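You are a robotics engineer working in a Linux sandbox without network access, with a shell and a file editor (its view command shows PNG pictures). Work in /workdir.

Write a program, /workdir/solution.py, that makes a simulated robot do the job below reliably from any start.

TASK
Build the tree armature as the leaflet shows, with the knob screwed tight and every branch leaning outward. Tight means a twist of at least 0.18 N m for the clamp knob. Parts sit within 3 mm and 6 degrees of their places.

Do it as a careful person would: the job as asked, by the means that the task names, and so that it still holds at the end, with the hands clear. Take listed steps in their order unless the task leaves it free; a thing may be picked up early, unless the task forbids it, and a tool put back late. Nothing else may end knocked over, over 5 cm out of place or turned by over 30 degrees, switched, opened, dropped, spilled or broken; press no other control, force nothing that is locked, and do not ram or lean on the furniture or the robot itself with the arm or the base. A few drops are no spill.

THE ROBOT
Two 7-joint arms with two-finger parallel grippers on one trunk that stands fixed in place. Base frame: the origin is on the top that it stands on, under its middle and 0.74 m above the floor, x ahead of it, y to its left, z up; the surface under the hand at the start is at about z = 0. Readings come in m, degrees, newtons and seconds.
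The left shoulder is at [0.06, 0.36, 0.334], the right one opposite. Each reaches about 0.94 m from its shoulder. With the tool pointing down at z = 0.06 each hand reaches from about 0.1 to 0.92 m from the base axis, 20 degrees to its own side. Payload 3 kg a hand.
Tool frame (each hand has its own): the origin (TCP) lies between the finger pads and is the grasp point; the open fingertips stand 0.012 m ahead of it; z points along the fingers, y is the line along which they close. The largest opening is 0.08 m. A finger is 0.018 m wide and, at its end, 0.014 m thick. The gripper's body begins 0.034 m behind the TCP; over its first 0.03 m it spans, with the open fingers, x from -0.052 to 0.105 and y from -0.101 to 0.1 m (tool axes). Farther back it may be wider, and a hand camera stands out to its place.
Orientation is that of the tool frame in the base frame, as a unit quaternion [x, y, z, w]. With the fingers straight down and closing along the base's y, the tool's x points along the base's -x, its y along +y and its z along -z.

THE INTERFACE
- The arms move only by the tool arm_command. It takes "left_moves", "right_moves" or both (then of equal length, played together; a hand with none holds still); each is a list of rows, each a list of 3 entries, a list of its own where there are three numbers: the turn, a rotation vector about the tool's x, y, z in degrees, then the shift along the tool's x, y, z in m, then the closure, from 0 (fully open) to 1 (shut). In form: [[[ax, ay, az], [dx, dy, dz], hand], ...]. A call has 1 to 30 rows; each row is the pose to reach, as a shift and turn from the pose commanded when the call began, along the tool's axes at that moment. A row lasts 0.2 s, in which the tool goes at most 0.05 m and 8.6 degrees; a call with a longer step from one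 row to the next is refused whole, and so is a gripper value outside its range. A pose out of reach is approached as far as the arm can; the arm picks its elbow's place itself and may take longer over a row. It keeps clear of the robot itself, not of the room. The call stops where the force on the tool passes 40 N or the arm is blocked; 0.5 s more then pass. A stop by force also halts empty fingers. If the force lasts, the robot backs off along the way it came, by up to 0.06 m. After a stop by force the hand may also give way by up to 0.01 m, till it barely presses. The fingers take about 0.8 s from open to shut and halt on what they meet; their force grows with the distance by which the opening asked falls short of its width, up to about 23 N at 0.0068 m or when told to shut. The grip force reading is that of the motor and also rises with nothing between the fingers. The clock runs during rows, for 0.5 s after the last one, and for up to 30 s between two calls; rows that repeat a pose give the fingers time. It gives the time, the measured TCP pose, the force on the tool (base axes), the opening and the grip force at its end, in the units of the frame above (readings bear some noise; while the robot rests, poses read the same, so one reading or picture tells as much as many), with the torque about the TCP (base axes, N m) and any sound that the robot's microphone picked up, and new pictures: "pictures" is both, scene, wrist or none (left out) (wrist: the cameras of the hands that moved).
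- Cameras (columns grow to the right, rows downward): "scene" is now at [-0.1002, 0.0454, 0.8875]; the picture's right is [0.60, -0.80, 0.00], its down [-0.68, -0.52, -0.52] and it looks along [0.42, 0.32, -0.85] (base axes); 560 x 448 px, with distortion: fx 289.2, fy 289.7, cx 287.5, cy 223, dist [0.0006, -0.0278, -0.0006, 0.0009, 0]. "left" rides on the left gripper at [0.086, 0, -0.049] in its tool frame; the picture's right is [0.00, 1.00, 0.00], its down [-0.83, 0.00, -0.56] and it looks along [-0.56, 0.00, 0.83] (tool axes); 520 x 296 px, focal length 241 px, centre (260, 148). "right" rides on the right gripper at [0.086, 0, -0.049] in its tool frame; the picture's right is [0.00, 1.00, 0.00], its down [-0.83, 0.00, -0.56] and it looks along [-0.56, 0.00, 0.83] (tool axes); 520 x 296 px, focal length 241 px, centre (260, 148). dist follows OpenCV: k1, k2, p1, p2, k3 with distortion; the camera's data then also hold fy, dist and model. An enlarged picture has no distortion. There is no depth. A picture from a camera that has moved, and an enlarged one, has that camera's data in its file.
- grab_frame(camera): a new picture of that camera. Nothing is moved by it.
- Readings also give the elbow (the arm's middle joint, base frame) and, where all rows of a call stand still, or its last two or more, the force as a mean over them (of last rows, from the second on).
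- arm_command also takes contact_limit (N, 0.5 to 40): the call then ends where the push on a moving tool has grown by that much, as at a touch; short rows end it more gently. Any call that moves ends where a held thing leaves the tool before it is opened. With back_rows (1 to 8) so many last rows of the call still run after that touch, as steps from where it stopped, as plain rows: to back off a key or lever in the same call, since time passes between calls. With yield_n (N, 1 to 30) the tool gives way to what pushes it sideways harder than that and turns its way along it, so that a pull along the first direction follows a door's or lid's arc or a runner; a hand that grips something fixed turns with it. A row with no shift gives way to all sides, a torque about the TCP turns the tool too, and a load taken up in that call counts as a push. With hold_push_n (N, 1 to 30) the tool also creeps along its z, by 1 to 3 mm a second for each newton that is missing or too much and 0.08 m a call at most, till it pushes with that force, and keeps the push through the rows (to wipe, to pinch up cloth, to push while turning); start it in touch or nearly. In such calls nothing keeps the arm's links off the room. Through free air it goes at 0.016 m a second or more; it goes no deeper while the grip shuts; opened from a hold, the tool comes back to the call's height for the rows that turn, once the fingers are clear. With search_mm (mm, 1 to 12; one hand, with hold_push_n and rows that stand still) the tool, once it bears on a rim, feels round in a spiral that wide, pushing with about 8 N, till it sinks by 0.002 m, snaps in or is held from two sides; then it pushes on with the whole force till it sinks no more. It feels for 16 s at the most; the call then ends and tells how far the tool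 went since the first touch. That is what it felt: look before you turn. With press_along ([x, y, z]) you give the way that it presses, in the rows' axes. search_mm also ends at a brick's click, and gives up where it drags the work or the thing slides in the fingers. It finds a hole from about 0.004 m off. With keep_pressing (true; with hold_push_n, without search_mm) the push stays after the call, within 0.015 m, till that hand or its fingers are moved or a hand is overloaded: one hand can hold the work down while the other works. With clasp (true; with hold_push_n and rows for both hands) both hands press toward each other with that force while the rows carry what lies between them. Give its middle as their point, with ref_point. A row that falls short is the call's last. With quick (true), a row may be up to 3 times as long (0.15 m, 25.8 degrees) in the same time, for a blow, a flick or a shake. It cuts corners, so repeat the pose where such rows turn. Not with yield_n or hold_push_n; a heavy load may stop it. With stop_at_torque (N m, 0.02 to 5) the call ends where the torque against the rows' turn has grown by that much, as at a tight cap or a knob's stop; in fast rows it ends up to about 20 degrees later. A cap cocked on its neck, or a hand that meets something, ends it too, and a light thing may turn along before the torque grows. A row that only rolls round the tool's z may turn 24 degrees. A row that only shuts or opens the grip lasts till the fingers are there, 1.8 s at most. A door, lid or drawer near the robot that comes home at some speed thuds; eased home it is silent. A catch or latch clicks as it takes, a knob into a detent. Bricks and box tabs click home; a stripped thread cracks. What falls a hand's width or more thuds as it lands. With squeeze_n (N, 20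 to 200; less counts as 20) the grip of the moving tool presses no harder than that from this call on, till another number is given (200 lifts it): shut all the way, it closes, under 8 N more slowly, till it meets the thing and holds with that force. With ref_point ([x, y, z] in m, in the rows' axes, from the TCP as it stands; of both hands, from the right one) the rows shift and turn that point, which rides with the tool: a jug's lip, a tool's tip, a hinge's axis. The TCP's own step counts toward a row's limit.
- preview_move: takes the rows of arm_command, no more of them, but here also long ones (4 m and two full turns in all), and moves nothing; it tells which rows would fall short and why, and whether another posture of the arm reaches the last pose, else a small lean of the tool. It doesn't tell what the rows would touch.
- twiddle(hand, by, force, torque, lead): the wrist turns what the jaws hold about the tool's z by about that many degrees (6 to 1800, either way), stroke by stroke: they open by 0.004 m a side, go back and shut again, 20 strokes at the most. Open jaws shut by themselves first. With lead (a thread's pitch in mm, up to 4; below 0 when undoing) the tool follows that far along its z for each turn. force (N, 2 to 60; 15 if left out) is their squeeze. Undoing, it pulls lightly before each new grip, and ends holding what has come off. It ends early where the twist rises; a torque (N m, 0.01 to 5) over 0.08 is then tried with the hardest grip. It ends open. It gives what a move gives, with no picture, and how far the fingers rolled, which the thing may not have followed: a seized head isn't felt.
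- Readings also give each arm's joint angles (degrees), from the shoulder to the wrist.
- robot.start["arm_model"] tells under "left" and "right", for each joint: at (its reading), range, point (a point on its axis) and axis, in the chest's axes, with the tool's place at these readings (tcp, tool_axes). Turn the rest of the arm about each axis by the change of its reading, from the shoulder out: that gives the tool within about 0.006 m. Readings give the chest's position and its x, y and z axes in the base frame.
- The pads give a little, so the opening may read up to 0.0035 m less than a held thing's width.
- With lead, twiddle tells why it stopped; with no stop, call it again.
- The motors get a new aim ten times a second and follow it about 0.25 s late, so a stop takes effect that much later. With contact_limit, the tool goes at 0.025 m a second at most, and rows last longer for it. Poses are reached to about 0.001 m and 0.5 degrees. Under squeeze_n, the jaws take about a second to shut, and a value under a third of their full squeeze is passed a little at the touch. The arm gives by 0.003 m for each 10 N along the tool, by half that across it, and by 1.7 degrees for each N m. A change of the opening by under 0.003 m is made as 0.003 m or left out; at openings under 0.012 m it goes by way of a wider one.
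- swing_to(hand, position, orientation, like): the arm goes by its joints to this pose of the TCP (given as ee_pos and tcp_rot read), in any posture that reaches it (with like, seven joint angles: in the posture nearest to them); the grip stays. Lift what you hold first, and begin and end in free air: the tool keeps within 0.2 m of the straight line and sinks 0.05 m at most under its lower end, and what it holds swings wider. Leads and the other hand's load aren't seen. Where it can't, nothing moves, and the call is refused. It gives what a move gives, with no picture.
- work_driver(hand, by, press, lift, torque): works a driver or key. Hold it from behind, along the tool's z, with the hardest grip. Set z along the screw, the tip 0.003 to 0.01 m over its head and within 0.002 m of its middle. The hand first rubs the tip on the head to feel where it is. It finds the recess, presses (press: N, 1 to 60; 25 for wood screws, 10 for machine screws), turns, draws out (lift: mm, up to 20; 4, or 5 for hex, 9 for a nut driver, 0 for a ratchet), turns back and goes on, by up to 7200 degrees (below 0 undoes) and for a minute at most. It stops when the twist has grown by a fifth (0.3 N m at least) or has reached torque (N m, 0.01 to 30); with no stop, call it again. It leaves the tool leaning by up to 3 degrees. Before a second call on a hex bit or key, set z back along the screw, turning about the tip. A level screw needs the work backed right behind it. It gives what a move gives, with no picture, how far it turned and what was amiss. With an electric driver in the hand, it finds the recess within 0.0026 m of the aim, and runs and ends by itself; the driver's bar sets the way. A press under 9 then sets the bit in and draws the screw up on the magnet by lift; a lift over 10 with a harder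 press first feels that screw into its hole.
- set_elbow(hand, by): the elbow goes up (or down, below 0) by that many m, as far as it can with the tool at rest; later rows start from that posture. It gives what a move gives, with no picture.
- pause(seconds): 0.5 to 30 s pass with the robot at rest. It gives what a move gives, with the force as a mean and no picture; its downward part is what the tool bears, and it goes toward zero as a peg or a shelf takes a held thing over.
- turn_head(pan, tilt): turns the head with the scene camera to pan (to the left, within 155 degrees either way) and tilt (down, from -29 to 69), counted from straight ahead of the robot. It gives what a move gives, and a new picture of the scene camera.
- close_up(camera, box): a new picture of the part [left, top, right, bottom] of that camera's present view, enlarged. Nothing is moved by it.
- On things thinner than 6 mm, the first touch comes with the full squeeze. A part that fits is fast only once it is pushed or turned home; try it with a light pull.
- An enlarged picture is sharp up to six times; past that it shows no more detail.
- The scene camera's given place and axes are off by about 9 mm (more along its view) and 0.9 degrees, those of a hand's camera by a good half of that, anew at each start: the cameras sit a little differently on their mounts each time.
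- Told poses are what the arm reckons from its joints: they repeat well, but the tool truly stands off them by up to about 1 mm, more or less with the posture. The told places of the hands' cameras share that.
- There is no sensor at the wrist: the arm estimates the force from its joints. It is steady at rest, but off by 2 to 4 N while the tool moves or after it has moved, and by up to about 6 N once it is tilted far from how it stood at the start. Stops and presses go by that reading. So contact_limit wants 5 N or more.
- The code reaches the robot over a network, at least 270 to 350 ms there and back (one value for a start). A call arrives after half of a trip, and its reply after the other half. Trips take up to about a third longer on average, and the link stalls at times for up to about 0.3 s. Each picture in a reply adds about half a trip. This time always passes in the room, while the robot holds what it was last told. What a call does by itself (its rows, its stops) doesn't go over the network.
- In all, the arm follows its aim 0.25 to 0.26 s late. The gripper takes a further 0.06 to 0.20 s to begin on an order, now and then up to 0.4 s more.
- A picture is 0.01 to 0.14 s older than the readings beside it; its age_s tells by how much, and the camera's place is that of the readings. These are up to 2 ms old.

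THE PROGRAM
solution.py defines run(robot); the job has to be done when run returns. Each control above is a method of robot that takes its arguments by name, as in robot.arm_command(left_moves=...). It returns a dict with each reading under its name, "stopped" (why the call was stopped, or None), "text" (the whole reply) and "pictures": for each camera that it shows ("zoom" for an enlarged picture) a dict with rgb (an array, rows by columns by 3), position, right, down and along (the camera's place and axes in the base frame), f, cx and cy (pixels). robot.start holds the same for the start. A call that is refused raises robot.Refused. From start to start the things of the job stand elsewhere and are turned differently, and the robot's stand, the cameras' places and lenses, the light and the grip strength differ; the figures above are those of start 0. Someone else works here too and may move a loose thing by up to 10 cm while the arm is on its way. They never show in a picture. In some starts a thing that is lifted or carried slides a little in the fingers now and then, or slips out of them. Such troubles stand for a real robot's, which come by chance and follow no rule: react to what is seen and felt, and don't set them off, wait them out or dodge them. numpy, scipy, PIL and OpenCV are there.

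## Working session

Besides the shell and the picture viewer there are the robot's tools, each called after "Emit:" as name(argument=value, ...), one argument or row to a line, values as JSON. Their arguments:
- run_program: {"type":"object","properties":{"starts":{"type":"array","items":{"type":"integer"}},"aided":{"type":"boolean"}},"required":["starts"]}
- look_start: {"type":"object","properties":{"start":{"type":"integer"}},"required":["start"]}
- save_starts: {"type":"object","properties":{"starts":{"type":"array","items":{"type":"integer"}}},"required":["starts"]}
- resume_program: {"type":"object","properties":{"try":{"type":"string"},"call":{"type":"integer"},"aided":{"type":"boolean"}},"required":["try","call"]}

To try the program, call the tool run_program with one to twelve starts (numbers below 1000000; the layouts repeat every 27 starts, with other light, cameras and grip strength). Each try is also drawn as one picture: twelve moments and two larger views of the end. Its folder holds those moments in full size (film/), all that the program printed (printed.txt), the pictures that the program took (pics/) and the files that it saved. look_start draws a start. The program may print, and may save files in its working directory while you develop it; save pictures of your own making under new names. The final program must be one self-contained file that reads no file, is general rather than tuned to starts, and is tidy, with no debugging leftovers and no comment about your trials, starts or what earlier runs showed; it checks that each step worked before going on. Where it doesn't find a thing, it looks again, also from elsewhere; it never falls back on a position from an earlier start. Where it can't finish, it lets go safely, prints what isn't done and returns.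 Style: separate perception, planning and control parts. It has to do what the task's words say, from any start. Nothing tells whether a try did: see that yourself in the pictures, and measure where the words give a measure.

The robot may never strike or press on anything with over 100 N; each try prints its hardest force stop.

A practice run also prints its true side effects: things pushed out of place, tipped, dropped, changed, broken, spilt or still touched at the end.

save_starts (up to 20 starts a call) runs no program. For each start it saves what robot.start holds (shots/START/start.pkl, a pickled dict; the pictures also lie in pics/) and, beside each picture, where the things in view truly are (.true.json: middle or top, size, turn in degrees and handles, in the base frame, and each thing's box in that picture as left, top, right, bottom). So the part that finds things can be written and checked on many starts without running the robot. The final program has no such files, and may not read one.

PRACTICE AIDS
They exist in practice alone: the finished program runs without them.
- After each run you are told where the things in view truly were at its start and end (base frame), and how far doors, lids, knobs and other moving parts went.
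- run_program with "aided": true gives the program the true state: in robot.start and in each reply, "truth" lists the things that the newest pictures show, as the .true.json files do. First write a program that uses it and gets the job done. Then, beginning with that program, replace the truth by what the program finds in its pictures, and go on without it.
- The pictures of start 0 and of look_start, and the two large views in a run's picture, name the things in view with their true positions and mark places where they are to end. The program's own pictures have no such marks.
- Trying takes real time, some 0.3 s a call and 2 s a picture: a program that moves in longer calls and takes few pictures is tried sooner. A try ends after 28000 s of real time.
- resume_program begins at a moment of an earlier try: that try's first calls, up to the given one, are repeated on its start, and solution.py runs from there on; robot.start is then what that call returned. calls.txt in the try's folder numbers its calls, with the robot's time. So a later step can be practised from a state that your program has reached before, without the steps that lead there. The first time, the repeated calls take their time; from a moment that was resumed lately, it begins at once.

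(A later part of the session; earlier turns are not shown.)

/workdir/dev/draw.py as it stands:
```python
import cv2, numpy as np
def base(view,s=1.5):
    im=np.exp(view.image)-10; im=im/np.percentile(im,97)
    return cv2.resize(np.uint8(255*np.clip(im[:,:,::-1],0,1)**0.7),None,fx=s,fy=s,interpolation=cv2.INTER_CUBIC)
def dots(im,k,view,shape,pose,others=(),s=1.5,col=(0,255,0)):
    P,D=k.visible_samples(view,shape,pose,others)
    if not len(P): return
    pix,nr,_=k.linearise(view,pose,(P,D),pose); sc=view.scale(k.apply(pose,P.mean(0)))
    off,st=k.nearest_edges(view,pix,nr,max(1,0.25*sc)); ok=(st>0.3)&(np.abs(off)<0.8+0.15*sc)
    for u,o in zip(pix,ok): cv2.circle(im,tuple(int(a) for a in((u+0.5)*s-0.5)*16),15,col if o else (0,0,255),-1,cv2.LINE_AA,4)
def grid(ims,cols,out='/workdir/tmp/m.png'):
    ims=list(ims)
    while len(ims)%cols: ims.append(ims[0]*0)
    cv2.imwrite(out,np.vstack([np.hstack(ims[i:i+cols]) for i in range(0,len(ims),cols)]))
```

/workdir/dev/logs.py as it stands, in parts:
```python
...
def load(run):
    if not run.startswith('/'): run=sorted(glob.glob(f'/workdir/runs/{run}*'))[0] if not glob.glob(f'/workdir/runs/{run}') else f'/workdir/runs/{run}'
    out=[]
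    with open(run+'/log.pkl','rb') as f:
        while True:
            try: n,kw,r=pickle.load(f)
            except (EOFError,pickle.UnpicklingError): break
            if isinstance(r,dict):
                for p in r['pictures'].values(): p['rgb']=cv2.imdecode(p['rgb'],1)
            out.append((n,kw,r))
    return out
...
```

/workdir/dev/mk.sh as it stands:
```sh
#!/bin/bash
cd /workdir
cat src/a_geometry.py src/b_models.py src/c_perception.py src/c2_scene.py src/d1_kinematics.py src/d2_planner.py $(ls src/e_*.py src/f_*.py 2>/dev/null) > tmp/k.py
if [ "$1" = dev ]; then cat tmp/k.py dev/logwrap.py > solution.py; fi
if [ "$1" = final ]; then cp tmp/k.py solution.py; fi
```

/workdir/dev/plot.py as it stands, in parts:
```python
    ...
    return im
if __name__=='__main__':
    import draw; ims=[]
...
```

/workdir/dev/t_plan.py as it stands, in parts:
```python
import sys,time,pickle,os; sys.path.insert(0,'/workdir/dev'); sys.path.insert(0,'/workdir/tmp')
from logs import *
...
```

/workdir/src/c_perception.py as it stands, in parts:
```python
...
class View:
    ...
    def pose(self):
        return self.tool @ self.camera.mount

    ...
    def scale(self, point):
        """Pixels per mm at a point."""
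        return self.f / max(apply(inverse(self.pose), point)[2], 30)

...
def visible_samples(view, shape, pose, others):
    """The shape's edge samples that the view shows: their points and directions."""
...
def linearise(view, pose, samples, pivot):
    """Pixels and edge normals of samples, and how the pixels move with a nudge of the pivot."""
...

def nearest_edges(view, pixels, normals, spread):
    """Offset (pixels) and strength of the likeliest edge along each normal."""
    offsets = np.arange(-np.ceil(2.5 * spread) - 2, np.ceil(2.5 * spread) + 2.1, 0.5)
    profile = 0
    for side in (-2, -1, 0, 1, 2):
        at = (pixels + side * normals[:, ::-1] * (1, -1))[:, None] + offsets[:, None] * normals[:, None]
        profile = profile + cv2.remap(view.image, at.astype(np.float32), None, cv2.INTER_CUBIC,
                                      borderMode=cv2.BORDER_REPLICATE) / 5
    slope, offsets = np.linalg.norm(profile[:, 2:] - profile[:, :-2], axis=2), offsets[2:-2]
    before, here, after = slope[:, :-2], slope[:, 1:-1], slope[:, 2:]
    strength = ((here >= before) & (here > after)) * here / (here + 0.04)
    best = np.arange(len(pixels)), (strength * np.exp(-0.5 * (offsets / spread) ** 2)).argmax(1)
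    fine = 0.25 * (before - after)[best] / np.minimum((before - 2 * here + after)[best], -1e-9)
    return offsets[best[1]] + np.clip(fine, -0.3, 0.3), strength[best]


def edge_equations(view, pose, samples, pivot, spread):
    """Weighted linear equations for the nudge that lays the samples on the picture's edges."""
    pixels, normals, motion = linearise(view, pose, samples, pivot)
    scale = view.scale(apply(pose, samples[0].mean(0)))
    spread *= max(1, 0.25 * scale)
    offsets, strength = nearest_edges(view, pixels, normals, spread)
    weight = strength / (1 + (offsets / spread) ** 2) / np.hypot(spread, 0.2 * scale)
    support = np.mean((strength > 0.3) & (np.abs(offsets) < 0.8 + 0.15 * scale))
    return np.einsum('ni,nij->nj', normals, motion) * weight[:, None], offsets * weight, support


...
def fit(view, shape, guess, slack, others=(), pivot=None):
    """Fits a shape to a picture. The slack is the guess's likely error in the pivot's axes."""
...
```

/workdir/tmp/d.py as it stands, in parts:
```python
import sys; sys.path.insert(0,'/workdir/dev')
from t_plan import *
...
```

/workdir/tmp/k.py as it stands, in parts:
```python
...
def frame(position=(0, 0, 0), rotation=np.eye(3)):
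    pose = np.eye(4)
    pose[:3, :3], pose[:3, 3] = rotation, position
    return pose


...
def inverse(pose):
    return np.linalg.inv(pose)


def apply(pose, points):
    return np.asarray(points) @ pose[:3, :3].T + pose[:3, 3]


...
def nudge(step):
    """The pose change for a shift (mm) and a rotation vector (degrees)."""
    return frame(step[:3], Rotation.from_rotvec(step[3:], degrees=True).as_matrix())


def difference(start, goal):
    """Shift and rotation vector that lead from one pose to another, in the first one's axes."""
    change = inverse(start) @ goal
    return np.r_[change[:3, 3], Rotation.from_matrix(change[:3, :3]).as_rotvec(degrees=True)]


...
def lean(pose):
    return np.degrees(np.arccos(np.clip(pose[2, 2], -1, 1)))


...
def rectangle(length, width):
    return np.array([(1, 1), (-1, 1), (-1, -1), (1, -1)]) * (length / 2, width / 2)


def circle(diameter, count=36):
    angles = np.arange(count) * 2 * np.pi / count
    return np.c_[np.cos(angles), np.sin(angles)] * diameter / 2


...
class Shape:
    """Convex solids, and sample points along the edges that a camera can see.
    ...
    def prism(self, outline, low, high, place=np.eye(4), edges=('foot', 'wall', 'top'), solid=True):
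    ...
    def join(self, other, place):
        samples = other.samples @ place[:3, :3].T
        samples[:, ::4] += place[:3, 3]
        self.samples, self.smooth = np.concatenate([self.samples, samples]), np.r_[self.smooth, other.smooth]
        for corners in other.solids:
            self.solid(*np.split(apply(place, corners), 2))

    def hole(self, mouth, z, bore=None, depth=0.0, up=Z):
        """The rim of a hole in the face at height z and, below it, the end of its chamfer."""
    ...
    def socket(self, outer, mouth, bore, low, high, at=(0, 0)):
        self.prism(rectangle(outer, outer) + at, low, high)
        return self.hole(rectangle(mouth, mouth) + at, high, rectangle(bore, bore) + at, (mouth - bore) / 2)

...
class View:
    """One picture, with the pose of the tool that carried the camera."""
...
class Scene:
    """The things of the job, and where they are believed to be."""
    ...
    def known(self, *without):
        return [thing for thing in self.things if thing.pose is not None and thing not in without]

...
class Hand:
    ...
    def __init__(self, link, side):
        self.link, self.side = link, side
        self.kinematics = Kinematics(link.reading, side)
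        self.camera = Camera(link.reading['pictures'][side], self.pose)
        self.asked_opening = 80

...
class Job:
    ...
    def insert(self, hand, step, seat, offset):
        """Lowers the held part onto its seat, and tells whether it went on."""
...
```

```bash
cd /workdir; sed -n 1,95p runs/013_start9/trace.txt | cut -c1-200
```

```text
1 2s   glide err [ 0.7  0.2 -0.4  0.   0.   0. ]
3 5s   glide err [ 0.4 -0.6 -0.6 -0.1 -0.2 -0. ]
34 62s FIND [('leaflet', array([622.3, 246.1])), ('holder', array([415.3, 545.6])), ('large ring', array([180.7, 117.7])), ('medium ring', array([176.4, -68.9])), ('small ring', array([275.8, 123. ]))
40 83s   glide err [-0.8  0.4 -0.1 -0.1 -0.3  0.3]
42 85s   fit  board 0.88/228 [-0.3  0.7  0.  -0.1 -0.   0.1] at [352.1 273.5   0. ] 
44 92s   feel err [ 0.3  0.1 -0.9 -0.1 -0.3 -0.2] at [351.8 273.6  39.9] F [-0.2 -0.2  0.7] w 43.9 
44 92s REACH board right tilt 0 yaw 178 cost 0.0 [62.  49.1  3.9 89.4 -4.7 41.5 69.6]
45 93s   grip at [351.8 273.7  40. ] F [-0.3  0.1  1. ] w 25.7 27.0
46 98s   feel err [-0.3  0.6  1.8  0.1 -0.  -0.1] at [422.1 254.3  38.2] F [-0.7 -1.9 -0.9] w 26.1 
49 103s   fit  board 0.95/226 [-0.5  8.2 -0.  -0.1 -0.  -0. ] at [414.2 253.8  -0. ] 
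50 106s   glide err [-0.6 -0.9  0.3 -0.  -0.  -0. ]
57 118s   fit  holder 1.00/34 [-1.2 -0.2 -0.5 -0.   0.   0.2] at [415.5 546.4  -0.5] 
58 118s   fit  post 0.93/125 [ 0.5 -0.1 -0.1 -0.2 -0.6 -0.4] at [408.1 429.3   4.4] 
60 125s   feel err [-0.7  0.1 -0.6 -0.1  0.   0.1] at [408.5 429.9 130. ] F [0.8 0.3 0.9] w 32.0 
60 125s REACH post left tilt 1 yaw 90 cost 0.1 [ -11.6   -7.4    0.3  164.2    1.6   23.4 -102.6]
61 127s   grip at [408.5 430.  130.1] F [0.2 0.6 1.3] w 15.8 27.4
62 129s   glide err [-0.2 -0.   0.8  0.1  0.2 -0.1]
65 137s   glide err [ 0.7 -0.4  0.   0.2  0.1  0.2]
66 137s   fit  board 0.90/188 [ 0.3 -0.8 -0.8 -0.   0.   0. ] at [415.  254.1  -0.8] 
67 137s   fit held post 0.95/109 [-1.4  0.7  1.6 -0.2  0.7  0.1] at [415.3 253.5  73.4] 
69 142s   feel err [ 0.  -0.1 -0.7  0.2 -0.2 -0.2] at [415.9 254.8 150.2] F [ 0.2 -1.   0. ] w 15.8 
69 142s INSERT post True ((0, 0),) [ 0.4 -0.5 -1.3 -0.2 -0.2  0.2]
72 145s   fit  board 0.95/125 [-0.2  0.5 -1.2 -0.   0.   0.1] at [414.5 253.9  -1.2] 
73 145s   fit  post 0.94/125 [ 0.  -0.  -0.2  0.1 -0.1  0.1] at [414.4 253.9  23.6] 
73 145s MOUNTED post wall 290
77 158s   glide err [ 0.6 -0.   0.1 -0.   0.  -0. ]
81 165s   fit  large ring 0.90/143 [-0.9 -0.7 -0.4 -0.  -0.  -1.3] at [180.7 115.8  -0.4] 
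83 174s   feel err [-0.4 -0.2  0.2  0.1 -0.  -0.2] at [181.  115.8  16.3] F [-1.2 -1.8  0.2] w 75.9 
83 174s REACH large ring right tilt 15 yaw -148 cost 0.2 [ 67.1  30.7   6.5 128.4  11.4  33.2  30.3]
84 175s   grip at [181.  115.8  16.4] F [-1.3 -1.9  0.3] w 56.8 26.9
86 180s   glide err [ 1.  -0.3  0.2 -0.1 -0.  -0. ]
88 188s   glide err [ 0.2 -0.7 -1.   0.3 -0.1 -0.1]
89 188s   fit  board 0.92/140 [-1.1  1.  -1.8 -0.  -0.  -0.2] at [413.5 252.9  -1.8] 
90 188s   fit  post 0.90/141 [ 0.2  0.  -0.1  0.1 -0.1 -1.1] at [413.2 252.8  22.9] 
91 188s   fit held large ring 0.89/124 [ 0.4 -0.7 -0.5  0.1 -1.7  0.8] at [413.2 254.6 228.2] 
92 191s   glide err [-0.2  0.9  0.4  0.   0.2 -0.3]
93 194s   feel err [ 0.1 -0.5 -0.2 -0.1  0.1  0.2] at [413.3 252.8 152.4] F [ 0.6 -1.  -1.1] w 56.8 
93 194s INSERT large ring True ((0, 0),) [-0.3 -0.3  0.2  0.1  0.1 -0.2]
96 197s   fit  board 0.98/132 [ 1.  -0.1 -1.8 -0.  -0.   0.1] at [413.6 253.8  -1.8] 
97 197s   fit  post 0.78/161 [-0.4  0.2 -0.2 -0.  -0.1  0.1] at [413.7 253.6  22.8] 
97 197s   fit  large ring 0.96/99 [-0.9 -0.   0.5 -0.3 -0.7  0.5] at [413.9 254.6  47.2] 
97 197s MOUNTED large ring wall 406
100 210s   glide err [-0.  -1.1 -0.   0.1 -0.1  0.3]
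102 211s   fit  medium ring 0.88/144 [-0.8 -0.9 -0.4 -0.  -0.  -0.1] at [177.2 -70.4  -0.4] 
104 219s   feel err [ 0.5  0.7  0.5  0.1  0.  -0.1] at [176.3 -70.4  16.3] F [-0.8 -0.8 -1.1] w 65.7 
104 219s REACH medium ring right tilt 15 yaw -128 cost 0.2 [ 69.8  16.1  -0.9 159.2  13.1  19.6   3.7]
105 221s   grip at [176.1 -70.4  16.4] F [-0.1 -0.7 -0.8] w 46.9 27.3
106 223s   glide err [-0.2 -0.7  0.3 -0.   0.1 -0.2]
107 226s   glide err [ 0.6  0.2  0.1  0.  -0.   0. ]
110 233s   fit  board 0.96/131 [-0.1  0.  -1.6 -0.  -0.  -0.2] at [413.6 253.7  -1.6] 
111 233s   fit  post 0.89/184 [ 0.  -0.  -0.1  0.1  0.1 -0.5] at [413.7 253.4  22.9] 
112 233s   fit held medium ring 0.86/122 [ 0.4  0.  -0.5 -0.8 -1.2 -0.8] at [414.3 253.4 226.8] 
114 239s   feel err [ 0.1 -0.2  0.  -0.2  0.4 -0.1] at [414.7 254.  152. ] F [ 0.2 -0.4  0.1] w 46.9 
114 239s INSERT medium ring True ((0, 0),) [-0.2 -0.   0.   0.4  0.2 -0. ]
117 243s   fit  board 0.97/132 [ 0.1 -0.1 -1.6 -0.  -0.   0.1] at [413.7 253.8  -1.6] 
118 243s   fit  post 0.82/212 [-0.1 -0.2  0.1  0.6 -0.5  0.9] at [413.7 253.6  23. ] 
118 243s   fit  medium ring 0.93/98 [-0.4 -0.1  0.4 -0.4 -0.1  1.3] at [414.1 254.5  63.4] 
118 243s MOUNTED medium ring wall 504
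119 247s   glide err [ 0.3  1.2  0.5 -0.   0.  -0. ]
121 257s   glide err [-0.1 -1.8  0.5  0.3 -0.  -0.1]
123 258s   fit  small ring 0.79/146 [-0.4  0.7 -0.7 -0.  -0.  19.3] at [275.2 122.8  -0.7] 
124 262s   glide err [ 0.7  0.6 -0.6 -0.2  0.2 -0.2]
125 266s   feel err [-0.8 -0.6  0.6  0.3  0.  -0.2] at [276.1 122.3  15.7] F [ 0.3 -0.2 -0.1] w 55.8 
125 266s REACH small ring right tilt 0 yaw -174 cost 0.2 [ 62.4  32.    2.9 128.8  -4.9  19.5  63.1]
126 268s   grip at [276.1 122.3  15.8] F [ 0.4 -0.1  0. ] w 37.0 27.1
130 276s   glide err [ 0.8 -0.  -0.   0.   0.2  0.1]
131 276s   fit  board 0.94/104 [-0.4 -1.3 -1.2  0.  -0.   0. ] at [415.  253.3  -1.2] 
132 276s   fit  post 0.85/131 [ 0.4 -0.3 -0.2 -0.9  1.  -0.6] at [414.9 253.7  23.2] 
133 276s   fit held small ring 0.80/129 [-1.2 -0.5 -0.   0.1  1.2  0.6] at [416.1 255.8 226. ] 
134 280s   glide err [ 0.2 -0.8  0.2  0.   0.3  0.1]
135 282s   feel err [ -1.1   0.5 -27.8  -0.2  -0.2   0.1] at [414.2 254.  180.5] F [-0.9 -1.3  0.1] w 37.0 stopped in row 6 (right hand): the force on the tool changed
136 283s   glide err [ 0.4 -0.5  0.7  0.  -0.  -0. ]
136 283s INSERT small ring False ((0, 0),) [ 0.1 -0.2 37.1 -0.2 -0.2 -0.1]
139 292s   glide err [-0.5  0.9 -0.8 -0.1 -0.1 -0.1]
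140 292s   fit  board 0.92/103 [ 1.2  1.1 -0.8 -0.   0.  -0.2] at [414.  254.6  -0.8] 
141 292s   fit  post 0.87/118 [-0.1  0.3 -0.2  0.  -0.7  0.1] at [413.7 254.6  23.4] 
142 292s   fit held small ring 0.84/130 [-1.  -0.3  0.3  0.1  0.6  0.4] at [412.5 252.8 226.7] 
144 298s   feel err [ -0.4  -1.4 -27.2  -0.1   0.1   0.1] at [416.5 255.5 180.4] F [ 0.2 -0.6  0.9] w 37.0 stopped in row 7 (right hand): the force on the tool changed
145 299s   glide err [-0.2  0.8  0.4  0.  -0.  -0. ]
145 299s INSERT small ring False ((0, 0),) [-0.5  0.2 36.8  0.1 -0.1 -0.1]
148 306s   glide err [-0.1 -0.4 -0.7 -0.1  0.1  0. ]
149 306s   fit  board 0.92/102 [ 0.1 -0.2 -0.7  0.  -0.   0.2] at [414.2 254.7  -0.7] 
150 306s   fit  post 0.90/114 [-0.2  0.2 -0.2 -0.3  0.2  0.8] at [414.2 254.5  23.2] 
151 306s   fit held small ring 0.88/136 [-0.  -0.3  0.  -0.2 -0.9  0.2] at [415.6 254.8 227.1] 
153 311s   feel err [ -0.8  -1.1 -27.5   0.2  -0.3  -0.1] at [415.  251.3 180.5] F [ 1.1 -0.4  0.2] w 37.0 stopped in row 7 (right hand): the force on the tool changed
154 313s   glide err [ 0.6  1.   0.6  0.   0.  -0. ]
154 313s INSERT small ring False ((1.2, 0),) [-0.   1.2 36.9 -0.3  0.2  0.1]
155 315s   glide err [-0.8  0.1  0.2 -0.1  0.1  0. ]
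158 320s   fit  board 0.88/104 [-1.   0.2 -0.3 -0.  -0.   0.5] at [413.9 253.7  -0.3] 
159 320s   fit  post 0.93/123 [-0.  -0.2 -0.   0.4 -0.3 -0.9] at [413.8 253.6  23.6] 
160 320s   fit held small ring 0.87/132 [-0.   0.1 -0.2  0.   0.3  0.3] at [414.6 252.8 226.8] 
162 325s   feel err [ -0.1  -0.1 -26.5   0.1  -0.2  -0.1] at [414.2 254.1 179.7] F [ 0.5 -1.   0.2] w 37.0 stopped in row 7 (right hand): the force on the tool changed
163 326s INSERT small ring False ((-1.2, 0),) [-0.1 -1.1 36.3 -0.3  0.1  0.1]
164 328s   glide err [-0.  -0.2 -0.8  0.2  0.2 -0.1]
165 328s   fit  board 0.93/105 [ 1.  -0.8 -0.9  0.   0.  -0.6] at [414.7 254.6  -0.9] 
```

```bash
cd /workdir; cat > dev/fits.py <<'E'
import sys,time,pickle,os; sys.path.insert(0,'/workdir/dev'); sys.path.insert(0,'/workdir/tmp')
import cv2,glob,numpy as np
import k,draw
from k import *
np.set_printoptions(precision=1,suppress=True,linewidth=200)
def read(run):
    run=sorted(glob.glob(f'/workdir/runs/{run}'))[0]; C=[]; F=[]
    with open(run+'/log.pkl','rb') as f:
        while True:
            try: n,kw,r=pickle.load(f)
            except (EOFError,pickle.UnpicklingError): break
            if n=='fit': F.append(kw)
            else: C.append((n,kw,r))
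    return C,F
class Cam: pass
def view_of(C,f):
    p=dict(C[f['n']][2]['pictures']['zoom']); p['rgb']=cv2.imdecode(p['rgb'],1); c=Cam(); c.mount,c.white=f['mount'],f['white']
    return View(p,c,f['tool'],f['opening'])
def setup(f):
    sc=Scene()
    for t,p in zip(sc.things,f['poses']): t.carrier=None; t.local=p
    t=sc.things[f['thing']]; mem=[sc.things[i] for i in f['members']]; shape=Shape()
    for m in mem: shape.join(m.shape,inverse(t.pose)@m.pose)
    return sc,t,shape,sc.known(*mem)
NAMES=[t.name for t in Scene().things]
def show(C,f,pose=None,s=1.3,txt=''):
    v=view_of(C,f); sc,t,shape,others=setup(f); im=draw.base(v,s); draw.dots(im,k,v,shape,f['result'] if pose is None else pose,others,s)
    cv2.putText(im,f"{f['n']} {t.name} {f['support']:.2f} {txt}",(4,16),0,0.55,(255,0,0),2); return im
def truth_of(C,n,name):
    return [t for t in C[n][2].get('truth') or [] if name.split()[0] in t['name'] and name.split()[-1] in t['name']]
if __name__=='__main__':
    ims=[]
    for a in sys.argv[1:]:
        run,*ns=a.split(':'); C,F=read(run)
        for n in ns:
            n,_,nm=n.partition('/'); ims+=[show(C,f) for f in F if f['n']==int(n) and nm in NAMES[f['thing']]][-1:]
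    draw.grid(ims,2)
E
python dev/fits.py 013_start9:123:133:102:112:57:132; grep -v "glide err" runs/013_start2/trace.txt | sed -n '/MOUNTED large/,/MOUNTED medium/p' | cut -c1-170 | head -30
```

```text
110 245s MOUNTED large ring wall 487
115 255s   fit  medium ring 0.83/145 [ 0.3  1.8 -0.2 -0.  -0.   0.3] at [310.  -73.6  -0.2] 
118 260s   fit  medium ring 0.75/145 [-0.1 -0.2  0.2 -0.  -0.   0.2] at [310.2 -73.7   0.2] 
121 265s   fit  medium ring 0.73/145 [-0.2 -0.4  0.3 -0.   0.   0. ] at [310.5 -73.9   0.3] 
124 270s   fit  medium ring 0.76/145 [-0.2 -0.6 -0.   0.   0.   0.4] at [311.2 -74.1  -0. ] 
127 275s   fit  medium ring 0.72/145 [-0.1 -0.6  0.3  0.  -0.  -0.6] at [311.8 -74.3   0.3] 
127 275s TROUBLE reach the medium ring is not seen clearly
130 279s   fit  medium ring 0.81/145 [-0.1  0.3  0.   0.  -0.   0.2] at [311.5 -74.4   0. ] 
132 286s   feel err [-0.  -0.2 -0.7 -0.2 -0.3  0.1] at [311.6 -74.6  17.7] F [-0.1  0.3  0.7] w 65.5 
132 286s REACH medium ring left tilt 0 yaw -152 cost 0.1 [ 76.1  30.3 -13.  133.5  20.3  18.   72.8]
133 287s   grip at [311.6 -74.7  17.8] F [-0.2  0.2  0.7] w 46.4 35.5
138 297s   fit  board 0.89/109 [ 2.6  0.6 -0.  -0.   0.  -0.2] at [411.1 186.4  -0. ] 
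139 297s   fit  post 0.74/175 [-0.4 -0.1 -0.2 -0.3 -0.6  1.4] at [411.8 186.3  24.5] 
140 297s   fit held medium ring 0.71/134 [-0.8 -1.6 -0.1 -0.3  0.3  0.5] at [410.6 185.3 226.9] 
142 303s   feel err [ 0.7 -0.   0.5 -0.1  0.1 -0.2] at [409.2 186.  154.7] F [0.2 0.1 1.3] w 46.4 
142 303s INSERT medium ring True ((0, 0),) [-0.3  0.6 -0.5  0.2 -0.   0.2]
145 307s   fit  board 0.92/106 [-1.3 -0.7  0.3 -0.  -0.   0. ] at [409.9 185.5   0.3] 
146 307s   fit  post 0.73/176 [-0.  -0.1  0.   0.3 -0.1  0.3] at [410.5 185.5  24.9] 
146 307s   fit  medium ring 0.90/84 [ 0.   0.   0.2 -0.3 -0.1 -0.6] at [410.5 185.3  65.1] 
146 307s MOUNTED medium ring wall 603
```

View /workdir/tmp/m.png

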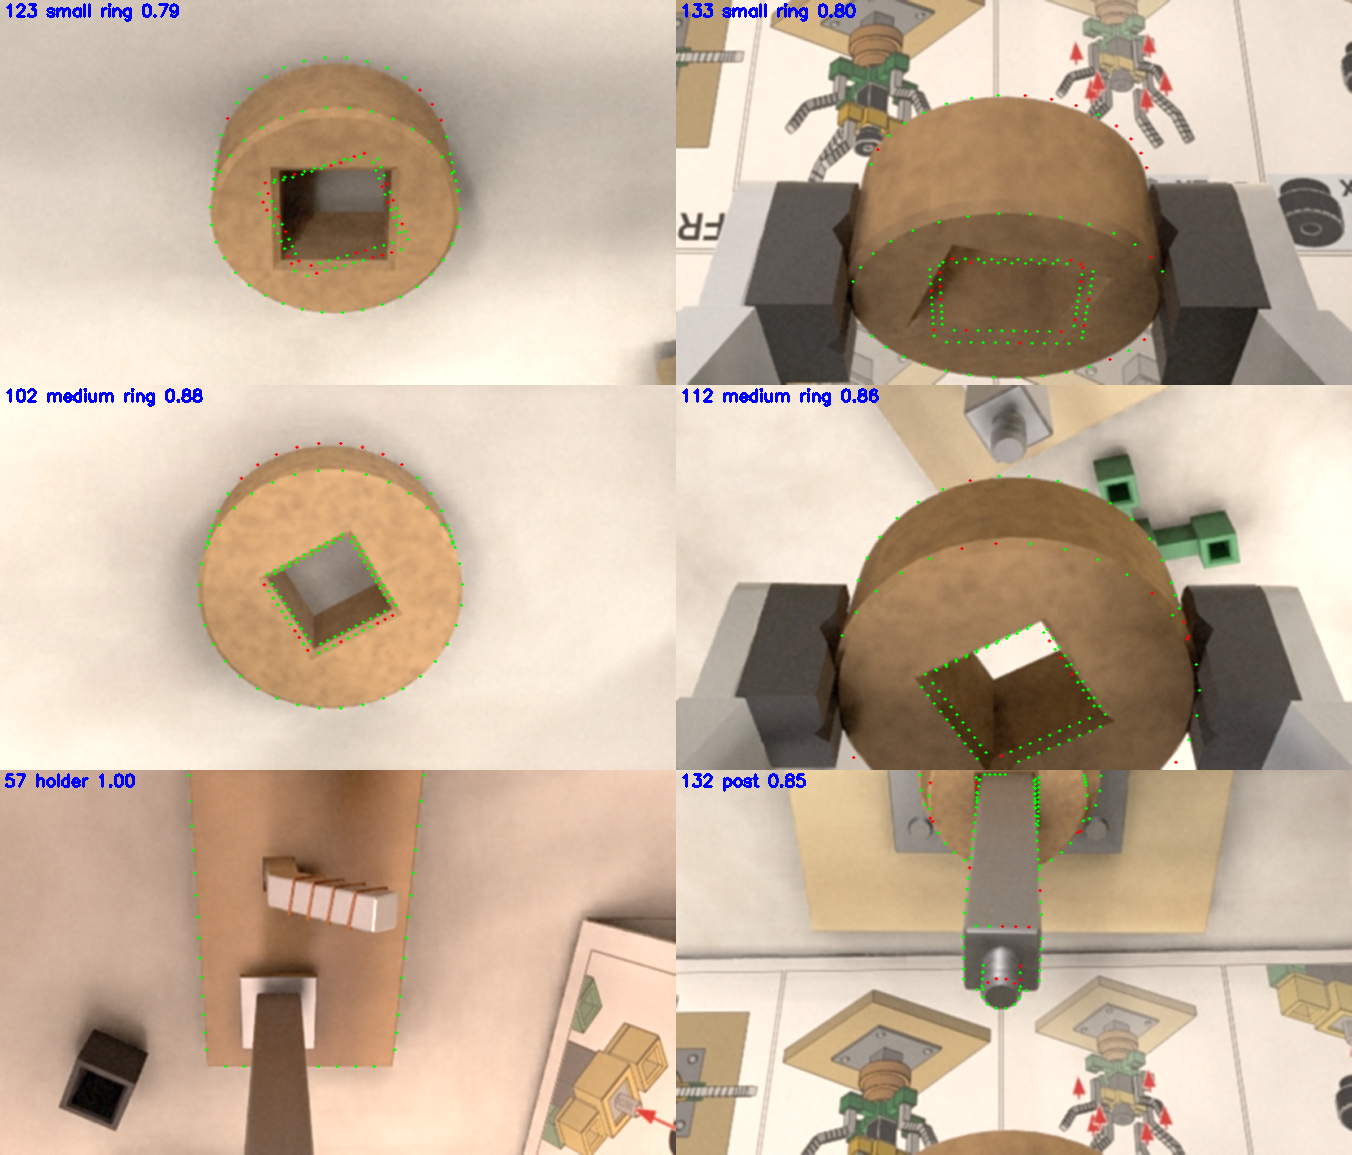

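```bash
cd /workdir; cat > tmp/d.py <<'E'
import sys; sys.path.insert(0,'/workdir/dev')
from fits import *
def tool(st,h): return frame(1000*np.array(st[h+'_ee_pos']),Rotation.from_quat(st[h+'_tcp_rot']).as_matrix())
for run in('013_start9','013_start2'):
  C,F=read(run); st=C[0][2]; cmd={h:tool(st,h) for h in('left','right')}; A=[];B=[]
  for i,(n,kw,r) in enumerate(C[1:150],1):
    if n=='swing_to': h=kw['hand']; cmd[h]=frame(1000*np.array(kw['position']),Rotation.from_quat(kw['orientation']).as_matrix()); s='swing'; e2=np.zeros(6)
    elif n=='arm_command':
        h='left' if 'left_moves' in kw else 'right'; row=kw[h+'_moves'][-1]; d=nudge(np.r_[1000*np.array(row[1]),row[0]]); cmd[h]=cmd[h]@d; e2=difference(tool(st,h)@d,tool(r,h)); s='move %.0f'%np.linalg.norm(d[:3,3])+(' lim' if 'contact_limit' in kw else '')
    else: continue
    e=difference(cmd[h],tool(r,h))
    if run[-1]=='9' and 76<i<140: print(i,h[0],s,'vs cmd',e,'vs meas',e2[:3],r['stopped'] and 'STOP')
    if r['stopped']: cmd[h]=tool(r,h)
    elif n!='swing_to': A.append(e); B.append(e2)
    st=r
  print(np.std(A,0).round(2).tolist(),np.std(B,0).round(2).tolist())
print([r['text'][-330:] for n,kw,r in C if isinstance(r,dict) and r.get('stopped')][0], [r['stopped'] for n,kw,r in C if isinstance(r,dict) and r.get('stopped')][0])
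E
python tmp/d.py
```

```text
77 r move 28 vs cmd [ 0.2  0.3  0.4 -0.1  0.1 -0.2] vs meas [ 0.6 -0.   0.1] None
78 r swing vs cmd [ 0.6  0.8  0.1  0.2 -0.   0.3] vs meas [0. 0. 0.] None
79 r move 225 vs cmd [ 0.  -0.3  0.1  0.1  0.  -0.1] vs meas [-0.2  0.1 -0.2] None
80 r move 0 vs cmd [ 0.1 -0.4  0.1  0.1  0.  -0.1] vs meas [ 0.1 -0.1  0. ] None
82 r move 1 vs cmd [-0.1 -0.2 -0.5 -0.3  0.1  0.1] vs meas [-0.1  0.2 -0.5] None
83 r move 80 lim vs cmd [-0.2  0.  -0.2 -0.2  0.1 -0.1] vs meas [-0.4 -0.2  0.2] None
84 r move 0 vs cmd [-0.2  0.  -0.3 -0.1  0.  -0.1] vs meas [ 0.  -0.  -0.1] None
85 r move 80 vs cmd [-0.2 -0.1  0.   0.1  0.  -0.3] vs meas [0.1 0.1 0.3] None
86 r move 231 vs cmd [ 0.5 -0.4  0.1 -0.  -0.  -0.3] vs meas [ 1.  -0.3  0.2] None
87 r swing vs cmd [ 0.1  0.4  0.7 -0.2 -0.2  0.2] vs meas [0. 0. 0.] None
88 r move 78 vs cmd [ 0.1 -0.1 -0.3  0.1 -0.2  0.1] vs meas [ 0.2 -0.7 -1. ] None
92 r move 46 vs cmd [-0.3  0.7  0.1  0.1 -0.  -0.2] vs meas [-0.2  0.9  0.4] None
93 r move 46 lim vs cmd [-0.2  0.2 -0.1 -0.   0.1 -0. ] vs meas [ 0.1 -0.5 -0.2] None
94 r move 0 vs cmd [-0.2  0.2 -0.3 -0.   0.1 -0. ] vs meas [ 0.1  0.  -0.2] None
95 r move 80 vs cmd [-0.2  0.4 -0.1 -0.   0.1 -0. ] vs meas [0.1 0.3 0.2] None
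98 r move 85 vs cmd [-0.2  0.1 -0.2 -0.   0.1 -0. ] vs meas [ 0.2 -0.3 -0.1] None
99 r swing vs cmd [ 0.2 -0.2 -0.1 -0.2  0.  -0.2] vs meas [0. 0. 0.] None
100 r move 220 vs cmd [ 0.1 -0.5 -0.1 -0.1 -0.1  0.1] vs meas [-0.  -1.1 -0. ] None
101 r move 0 vs cmd [ 0.1 -0.6 -0.2 -0.1 -0.1  0.1] vs meas [-0.  -0.1 -0.1] None
103 r move 1 vs cmd [-0.1 -0.6 -0.7  0.  -0.2  0.3] vs meas [-0.2 -0.  -0.5] None
104 r move 80 lim vs cmd [ 0.1 -0.  -0.3  0.1 -0.2  0.2] vs meas [0.5 0.7 0.5] None
105 r move 0 vs cmd [ 0.2  0.1 -0.3  0.   0.   0.1] vs meas [ 0.1  0.2 -0.1] None
106 r move 80 vs cmd [-0.  -0.5 -0.1 -0.   0.1 -0.1] vs meas [-0.2 -0.7  0.3] None
107 r move 226 vs cmd [ 0.3 -0.4 -0.  -0.   0.1 -0.1] vs meas [0.6 0.2 0.1] None
108 r swing vs cmd [ 0.2 -0.4  0.2 -0.2  0.2  0.1] vs meas [0. 0. 0.] None
109 r move 79 vs cmd [ 0.1 -0.4 -0.2 -0.  -0.2 -0.1] vs meas [-0.3 -0.1 -0.5] None
113 r move 45 vs cmd [ 0.3  0.1  0.1  0.1 -0.2  0.1] vs meas [0.3 0.4 0.4] None
114 r move 46 lim vs cmd [ 0.2 -0.1  0.1 -0.2  0.1  0. ] vs meas [ 0.1 -0.2  0. ] None
115 r move 0 vs cmd [ 0.3 -0.1 -0.  -0.2  0.1  0. ] vs meas [ 0.  -0.  -0.1] None
116 r move 80 vs cmd [ 0.1 -0.5 -0.5 -0.2  0.1  0. ] vs meas [ 0.  -0.2 -0.4] None
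119 r move 84 vs cmd [ 0.2  0.4 -0.  -0.2  0.1  0. ] vs meas [0.3 1.2 0.5] None
120 r swing vs cmd [ 0.1 -0.  -0.4 -0.4 -0.1 -0.2] vs meas [0. 0. 0.] None
121 r move 220 vs cmd [-0.3 -0.4  0.1 -0.  -0.1 -0.3] vs meas [-0.1 -1.8  0.5] None
122 r move 0 vs cmd [-0.3 -0.4  0.  -0.  -0.1  0.2] vs meas [-0.  -0.  -0.1] None
124 r move 2 vs cmd [ 0.5  0.1 -0.6 -0.2  0.1 -0. ] vs meas [ 0.7  0.6 -0.6] None
125 r move 81 lim vs cmd [-0.1 -0.1 -0.1  0.1  0.1 -0.2] vs meas [-0.8 -0.6  0.6] None
126 r move 0 vs cmd [-0.1 -0.1 -0.2  0.   0.1 -0.2] vs meas [ 0.  -0.  -0.1] None
127 r move 80 vs cmd [ 0.  -0.2 -0.1  0.  -0.1  0.2] vs meas [ 0.3 -0.1  0.1] None
128 r move 225 vs cmd [ 0.  -0.5  0.   0.  -0.1  0.2] vs meas [-0.4 -0.3  0.1] None
129 r swing vs cmd [-0.5  0.  -0.4 -0.1 -0.2  0.1] vs meas [0. 0. 0.] None
130 r move 79 vs cmd [-0.1  0.1 -0.4 -0.1  0.   0.2] vs meas [ 0.8 -0.  -0. ] None
134 r move 44 vs cmd [ 0.1 -0.6 -0.2 -0.1  0.3  0.3] vs meas [ 0.2 -0.8  0.2] None
135 r move 46 lim vs cmd [ -0.9  -0.1 -28.   -0.3   0.1   0.4] vs meas [ -1.1   0.5 -27.8] STOP
136 r move 10 vs cmd [ 0.4 -0.5  0.7  0.   0.  -0. ] vs meas [ 0.4 -0.5  0.7] None
137 r move 132 vs cmd [ 0.7 -0.2  0.4  0.   0.  -0. ] vs meas [ 0.3  0.3 -0.3] None
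138 r swing vs cmd [ 0.1 -0.1  0.5  0.2  0.1  0.2] vs meas [0. 0. 0.] None
139 r move 78 vs cmd [-0.2  0.5 -0.3  0.1  0.1  0.1] vs meas [-0.5  0.9 -0.8] None
[0.23, 0.3, 0.29, 0.11, 0.15, 0.15] [0.33, 0.43, 0.41, 0.14, 0.16, 0.15]
[0.35, 0.28, 0.26, 0.12, 0.15, 0.13] [0.41, 0.31, 0.32, 0.11, 0.15, 0.12]
t the tool's z of: [340.0, -80.0]
chest position: [0.0001, -0.0001, 0.3339]
chest axes: [[1.0, 0.0, 0.0], [0.0, 1.0, 0.0], [0.0, 0.0, 1.0]]
head pan, tilt: [25.8, 60.9]
stopped in row 9 (right hand): the force on the tool changed by as much as was asked; the commanded pose now lies on the row's line, as far along as the tool got stopped in row 9 (right hand): the force on the tool changed by as much as was asked; the commanded pose now lies on the row's line, as far along as the tool got
```

```bash
cd /workdir; for s in 7 2 1; do echo == $s; grep -v "glide err" runs/013_start$s/trace.txt | sed -n '1,/REACH post/p' | cut -c1-190 | tail -n +2; done; grep -h "SOUND\|STOPPED\|REFUSED\|swing" runs/013*/trace.txt | cut -c1-200| head
```

```text
== 7
39 82s   fit  four-way hub 0.87/501 [-0.5 -0.9  0.  -0.  -0.  -0.1] at [441.   95.8   0. ] 
41 89s   feel err [ 0.2  0.5  0.   0.2 -0.   0.1] at [441.1  96.3  16. ] F [ 0.3 -0.1  2.5] w 54.0 
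41 89s REACH four-way hub left tilt 0 yaw 146 cost 0.1 [ 33.8  26.3   0.7 141.6  -0.6  12.1   1.3]
42 91s   grip at [441.1  96.2  16.1] F [ 0.4 -0.3  2.8] w 36.3 26.4
48 108s   feel err [ 0.3  0.2 -2.   0.1 -0.1 -0.2] at [440.   39.2  16.1] F [-1.5 -2.   1.2] w 36.3 stopped in row 9 (left hand): the force on the tool changed 
58 129s   fit  board 0.95/228 [ 0.1 -0.2  0.1  0.  -0.1 -0. ] at [292.3 273.4   0.1] 
60 136s   feel err [-1.   0.2  0.2  0.   0.1 -0.1] at [293.2 273.7  38.9] F [ 1.7 -0.7  0.1] w 44.1 
60 136s REACH board right tilt 0 yaw -174 cost 0.0 [ 58.5  46.7  12.5  95.5 -14.4  39.3  72.1]
61 138s   grip at [293.3 273.6  39. ] F [ 1.6 -1.2  0.7] w 26.0 26.8
62 145s   feel err [-0.   0.1  1.4  0.   0.   0. ] at [413.3 203.7  37.6] F [ 0.2 -4.3  0.3] w 26.0 
65 149s   fit  board 0.96/226 [-8.8  0.1 -0.7  0.  -0.   0.2] at [403.6 202.6  -0.7] 
73 164s   fit  holder 0.89/118 [ 0.3 -0.1 -0.7 -0.   0.   0.2] at [461.6 503.   -0.7] 
74 164s   fit  post 0.84/125 [-0.1 -0.3 -0.1 -0.8 -0.   0.2] at [456.3 386.6   4.1] 
76 172s   feel err [ 0.2 -0.9  1.   0.4  0.2 -0.3] at [457.9 385.8 128.1] F [-1.  -0.4  2.3] w 32.1 
76 172s REACH post left tilt 1 yaw -178 cost 0.1 [-11.6  -0.7   7.9 155.9   1.   25.8  -2.2]
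== 2
42 91s   fit  four-way hub 0.93/502 [ 0.5 -0.7  0.3  0.   0.  -0. ] at [394.1  94.4   0.3] 
44 99s   feel err [-0.   0.3 -0.6 -0.2 -0.4 -0.1] at [393.9  94.2  16.9] F [ 0.4 -1.7  0.3] w 54.0 
44 99s REACH four-way hub right tilt 0 yaw -48 cost 0.1 [ 58.2  35.3  -4.  121.6   6.8  23.4 -83.2]
45 101s   grip at [394.2  94.   17. ] F [ 0.3 -0.7  1.2] w 36.1 36.4
51 116s   feel err [ 0.5  0.1 -2.2 -0.2 -0.1 -0.2] at [400.8   0.4  16.9] F [-0.2 -1.8  0.4] w 36.1 stopped in row 9 (right hand): the force on the tool changed
58 134s   fit  board 0.97/278 [ 1.1 -0.3  0.1 -0.   0.  -0. ] at [306.2 285.6   0.1] 
60 141s   feel err [ 0.1  0.1  0.3 -0.  -0.   0.4] at [306.1 285.7  38.8] F [ 1.2 -0.7 -0.3] w 44.1 
60 141s REACH board right tilt 0 yaw -175 cost 0.0 [ 59.5  48.9  11.   91.1 -12.6  41.3  72. ]
61 143s   grip at [306.2 285.6  38.9] F [ 1.8 -0.1  0.4] w 26.0 36.1
62 151s   feel err [ 0.1  0.   0.4  0.  -0.2  0.1] at [416.1 185.6  38.5] F [-2.3 -1.  -0.3] w 26.0 
65 155s   fit  board 0.95/228 [-6.   0.2  0.2  0.  -0.  -0.1] at [410.3 185.4   0.2] 
73 171s   fit  holder 0.97/123 [ 1.2 -0.1  0.4  0.   0.   0.2] at [457.  497.7   0.4] 
74 171s   fit  post 0.80/125 [ 0.1  0.  -0.1 -0.3 -0.   0.1] at [451.5 381.1   5.2] 
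76 178s   feel err [ 0.7 -0.  -0.2 -0.2  0.2 -0.2] at [451.6 381.  130.4] F [0.7 0.6 0.8] w 31.5 
76 178s REACH post left tilt 0 yaw -178 cost 0.0 [  3.7  -2.1  -6.9 157.4  -1.3  25.3  -0.2]
== 1
42 87s   fit  board 0.90/228 [ 0.4 -0.5 -0.7  0.   0.  -0.2] at [281.5 265.7  -0.7] 
44 94s   feel err [-0.4 -0.1  0.1  0.3 -0.2 -0.1] at [281.9 265.5  38.2] F [-0.6  1.2  0.3] w 44.0 
44 94s REACH board right tilt 0 yaw 169 cost 0.0 [ 57.3  45.5  14.3  98.3 -16.7  38.5  91. ]
45 96s   grip at [281.9 265.2  38.1] F [-2.8 -3.7  2.6] w 25.9 42.1
46 103s   feel err [-0.2  0.3  0.8 -0.   0.  -0.1] at [412.2 255.5  37.3] F [-0.6  2.3  0. ] w 25.9 
49 106s   fit  board 0.90/226 [-0.3  2.2 -0.1 -0.1 -0.  -0.1] at [409.6 256.1  -0.1] 
57 123s   fit  holder 0.99/118 [ 0.1 -0.5 -1.5  0.  -0.   0.1] at [422.4 529.5  -1.5] 
58 123s   fit  post 0.91/125 [-0.3 -0.1 -0.1 -0.5 -0.2  0.1] at [448.  416.    3.4] 
60 131s   feel err [-0.2  0.4 -0.1 -0.1  0.1 -0.2] at [449.  417.1 128.5] F [1.1 1.2 0.2] w 32.1 
60 131s REACH post left tilt 0 yaw -163 cost 0.1 [ -7.2  -1.6  -1.2 157.2   0.2  24.9   8.6]
91 195s SOUND heard: thud
```

```bash
cd /workdir; python - <<'E'
p='src/c_perception.py'; s=open(p).read()
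s=s.replace('''def nearest_edges(view, pixels, normals, spread):
    """Offset (pixels) and strength of the likeliest edge along each normal."""
''','''def nearest_edges(view, pixels, normals, spread, length):
    """Offset (pixels) and strength of the likeliest edge of that length along each normal."""
''').replace("for side in (-2, -1, 0, 1, 2):\n        at","for side in np.linspace(-length / 2, length / 2, 5):\n        at")
s=s.replace('''nearest_edges(view, pixels, normals, spread)
    weight''','''nearest_edges(view, pixels, normals, spread, max(4, 1.8 * scale))
    weight''')
s=s.replace("support = np.mean((strength > 0.3) & (np.abs(offsets) < 0.8 + 0.15 * scale))","support = np.mean(np.clip(4 * strength - 0.8, 0, 1) * (np.abs(offsets) < 0.8 + 0.15 * scale))")
open(p,'w').write(s)
p='dev/draw.py'; s=open(p).read()
s=s.replace("max(1,0.25*sc)); ok=(st>0.3)","max(1,0.25*sc),max(4,1.8*sc)); ok=(st>0.35)"); open(p,'w').write(s)
E
dev/mk.sh; cat > tmp/d.py <<'E'
import sys; sys.path.insert(0,'/workdir/dev')
from fits import *
D=[]
for s in (1,2,9,7):
    C,F=read(f'013_start{s}')
    for f in F:
        if NAMES[f['thing']] in('large ring','medium ring') and not f['whole']: D.append((view_of(C,f),f,setup(f)))
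def ring(d,dd=0,bev=0.8,mouth=18.6,bore=16.6,dep=1,h=16):
    sh=Shape().prism(circle(d+dd),bev,h-bev,edges=('foot','wall')); sh.hole(circle(d+dd-2*bev),h)
    sh.spacing=1.5; sh.hole(rectangle(mouth,mouth),h,rectangle(bore,bore),dep); return sh
def ev(**kw):
    R=[];H=[]
    for v,f,(sc,t,shape,others) in D:
        d=58 if 'large' in t.name else 48; sh=ring(d,**kw); m=fit(v,sh,f['result'],np.array(f['slack']),others,f['pivot'])
        S=visible_samples(v,sh,m.pose,others); pix,nr,_=linearise(v,m.pose,S,m.pose); scl=v.scale(m.pose[:3,3]); off,st=nearest_edges(v,pix,nr,max(1,.25*scl),1.8*scl)
        R.append((m.support,np.mean(st*np.exp(-(off/scl/0.15)**2))))
        if f['held']: H.append(lean(m.pose))
    print(kw,np.round(np.mean(R,0),3).tolist(),'held lean',np.array(H))
print(len(D))
for kw in[dict(bev=0.01),dict(bev=0.5),{},dict(bev=1.0),dict(bev=1.3),dict(dd=.3),dict(dd=-.3),dict(mouth=19),dict(mouth=19.4),dict(bore=17),dict(dep=1.5),dict(mouth=19.6,dep=1.5)]: ev(**kw)
E
python tmp/d.py
```

```text
32
{'bev': 0.01} [0.85, 0.412] held lean [1.7 2.7 2.5 1.4 2.5 2.2 0.8 1.2]
{'bev': 0.5} [0.813, 0.387] held lean [1.  1.9 0.6 0.2 2.  1.7 0.8 0.9]
{} [0.875, 0.409] held lean [0.3 1.7 0.4 0.2 1.7 1.7 0.5 0.6]
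{'bev': 1.0} [0.889, 0.447] held lean [0.6 1.9 0.5 0.2 1.6 1.9 0.4 0.6]
{'bev': 1.3} [0.84, 0.409] held lean [1.  2.1 0.9 0.2 1.7 2.  0.5 0.7]
{'dd': 0.3} [0.853, 0.394] held lean [0.5 1.9 0.5 0.2 2.1 1.9 0.7 0.6]
{'dd': -0.3} [0.887, 0.431] held lean [0.4 1.6 0.4 0.2 1.2 1.5 0.4 0.6]
{'mouth': 19} [0.904, 0.514] held lean [0.7 1.1 0.6 0.4 0.6 0.9 0.5 0.7]
{'mouth': 19.4} [0.914, 0.488] held lean [0.3 1.  0.2 0.6 0.4 0.7 0.9 0.8]
{'bore': 17} [0.827, 0.363] held lean [0.2 1.9 0.2 0.3 1.5 1.7 0.4 0.7]
{'dep': 1.5} [0.878, 0.446] held lean [0.7 1.8 1.1 0.7 1.2 1.6 1.1 1.1]
{'mouth': 19.6, 'dep': 1.5} [0.901, 0.42] held lean [0.2 0.7 0.5 0.9 0.2 0.1 0.8 1. ]
```

```bash
cd /workdir; cat > dev/tune.py <<'E'
from fits import *
def data(runs,pred,most=24):
    D=[]
    for r in sorted(sum((glob.glob(f'/workdir/runs/{x}') for x in runs),[])):
        C,F=read(os.path.basename(r))
        for f in F:
            if f['support']>0.5 and pred(NAMES[f['thing']],f): D.append((C,f))
    D=D[::max(1,len(D)//most)]
    return [(view_of(C,f),f,setup(f)) for C,f in D]
def score(D,make,kw):
    R=[]; cache={}
    for v,f,(sc,t,shape,others) in D:
        if t.name not in cache: cache[t.name]=make(t.name,**kw)
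        sh=cache[t.name]; m=fit(v,sh,f['result'],np.minimum(np.array(f['slack']),1.5),others,f['pivot'])
        S=visible_samples(v,sh,m.pose,others)
        if len(S[0])<12: continue
        pix,nr,_=linearise(v,m.pose,S,m.pose); scl=v.scale(apply(m.pose,S[0].mean(0))); off,st=nearest_edges(v,pix,nr,max(1,.25*scl),max(4,1.8*scl))
        R.append((np.mean(st*np.exp(-(off/max(0.5,scl*0.2))**2)),m.support))
    return np.mean(R,0)
def tune(D,make,kw,steps=(0.4,0.2)):
    best=score(D,make,kw); print(len(D),'start',best.round(3).tolist())
    for step in steps:
        for n in kw:
            for sg in(1,-1):
                moved=False
                while True:
                    k2=dict(kw); k2[n]=round(kw[n]+sg*step,2); s=score(D,make,k2)
                    if s[0]>best[0]+0.001: best,kw,moved=s,k2,True
                    else: break
                if moved: break
        print(kw,best.round(3).tolist(),flush=True)
E
cat > tmp/d.py <<'E'
import sys; sys.path.insert(0,'/workdir/dev')
from tune import *
def ring(name,dd,bev,mouth,bore,dep,h):
    d=58 if 'large' in name else 48
    sh=Shape().prism(circle(d+dd),bev,h-bev,edges=('foot','wall')); sh.hole(circle(d+dd-2*bev),h)
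    sh.spacing=1.5; sh.hole(rectangle(mouth,mouth),h,rectangle(bore,bore),dep); return sh
def post(name,w,cw,c0,c1,top,sd,end,ten):
    shape = Shape().prism(rectangle(ten, ten), 0, c0).prism(rectangle(cw, cw), c0, c1)
    shape.prism(circle(sd, 12), top, end, edges=('wall', 'top'))
    shape.prism(rectangle(w, w), c1, top, edges=('top',)); shape.spacing = 5
    return shape.prism(rectangle(w, w), c1, top, edges=('wall',), solid=False)
def board(name,w,h,pw,ph,so,mo,bo,top):
    shape = Shape(7).prism(rectangle(w, w), 0, h).prism(rectangle(pw, pw), h, ph, edges=('top',)); shape.spacing = 2.5
    return shape.socket(so, mo, bo, ph, top)
if sys.argv[1]=='a':
    tune(data(['013*'],lambda n,f:n in('large ring','medium ring')),ring,dict(dd=0,bev=1,mouth=19.2,bore=16.6,dep=1.3,h=16))
else:
    tune(data(['013*'],lambda n,f:n=='post' and len(f['members'])==1),post,dict(w=16,cw=28,c0=20,c1=24,top=141,sd=7.6,end=153,ten=16))
    tune(data(['013*'],lambda n,f:n=='board' and f['poses'][10][1,3]>370 or n=='board' and f['poses'][10][2,3]>50),board,dict(w=170,h=20,pw=90,ph=24,so=25.6,mo=20,bo=16.6,top=45))
E
python tmp/d.py a > tmp/o1.txt & python tmp/d.py b; wait; cat tmp/o1.txt
```

```text
16 start [0.488, 0.888]
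{'w': 15.6, 'cw': 28, 'c0': 20.4, 'c1': 24.4, 'top': 141.4, 'sd': 8.0, 'end': 152.6, 'ten': 16} [0.551, 0.929]
{'w': 15.6, 'cw': 28, 'c0': 20.4, 'c1': 24.4, 'top': 141.4, 'sd': 8.0, 'end': 152.6, 'ten': 16} [0.551, 0.929]
12 start [0.438, 0.899]
{'w': 169.2, 'h': 20, 'pw': 90, 'ph': 24, 'so': 25.6, 'mo': 19.6, 'bo': 16.2, 'top': 45} [0.497, 0.927]
{'w': 169.0, 'h': 20, 'pw': 90, 'ph': 23.8, 'so': 25.6, 'mo': 19.6, 'bo': 16.2, 'top': 45} [0.502, 0.93]
32 start [0.626, 0.91]
{'dd': 0.4, 'bev': 1, 'mouth': 19.2, 'bore': 16.6, 'dep': 1.3, 'h': 16} [0.634, 0.923]
{'dd': 0.2, 'bev': 1, 'mouth': 19.2, 'bore': 16.8, 'dep': 1.3, 'h': 16} [0.645, 0.915]
```

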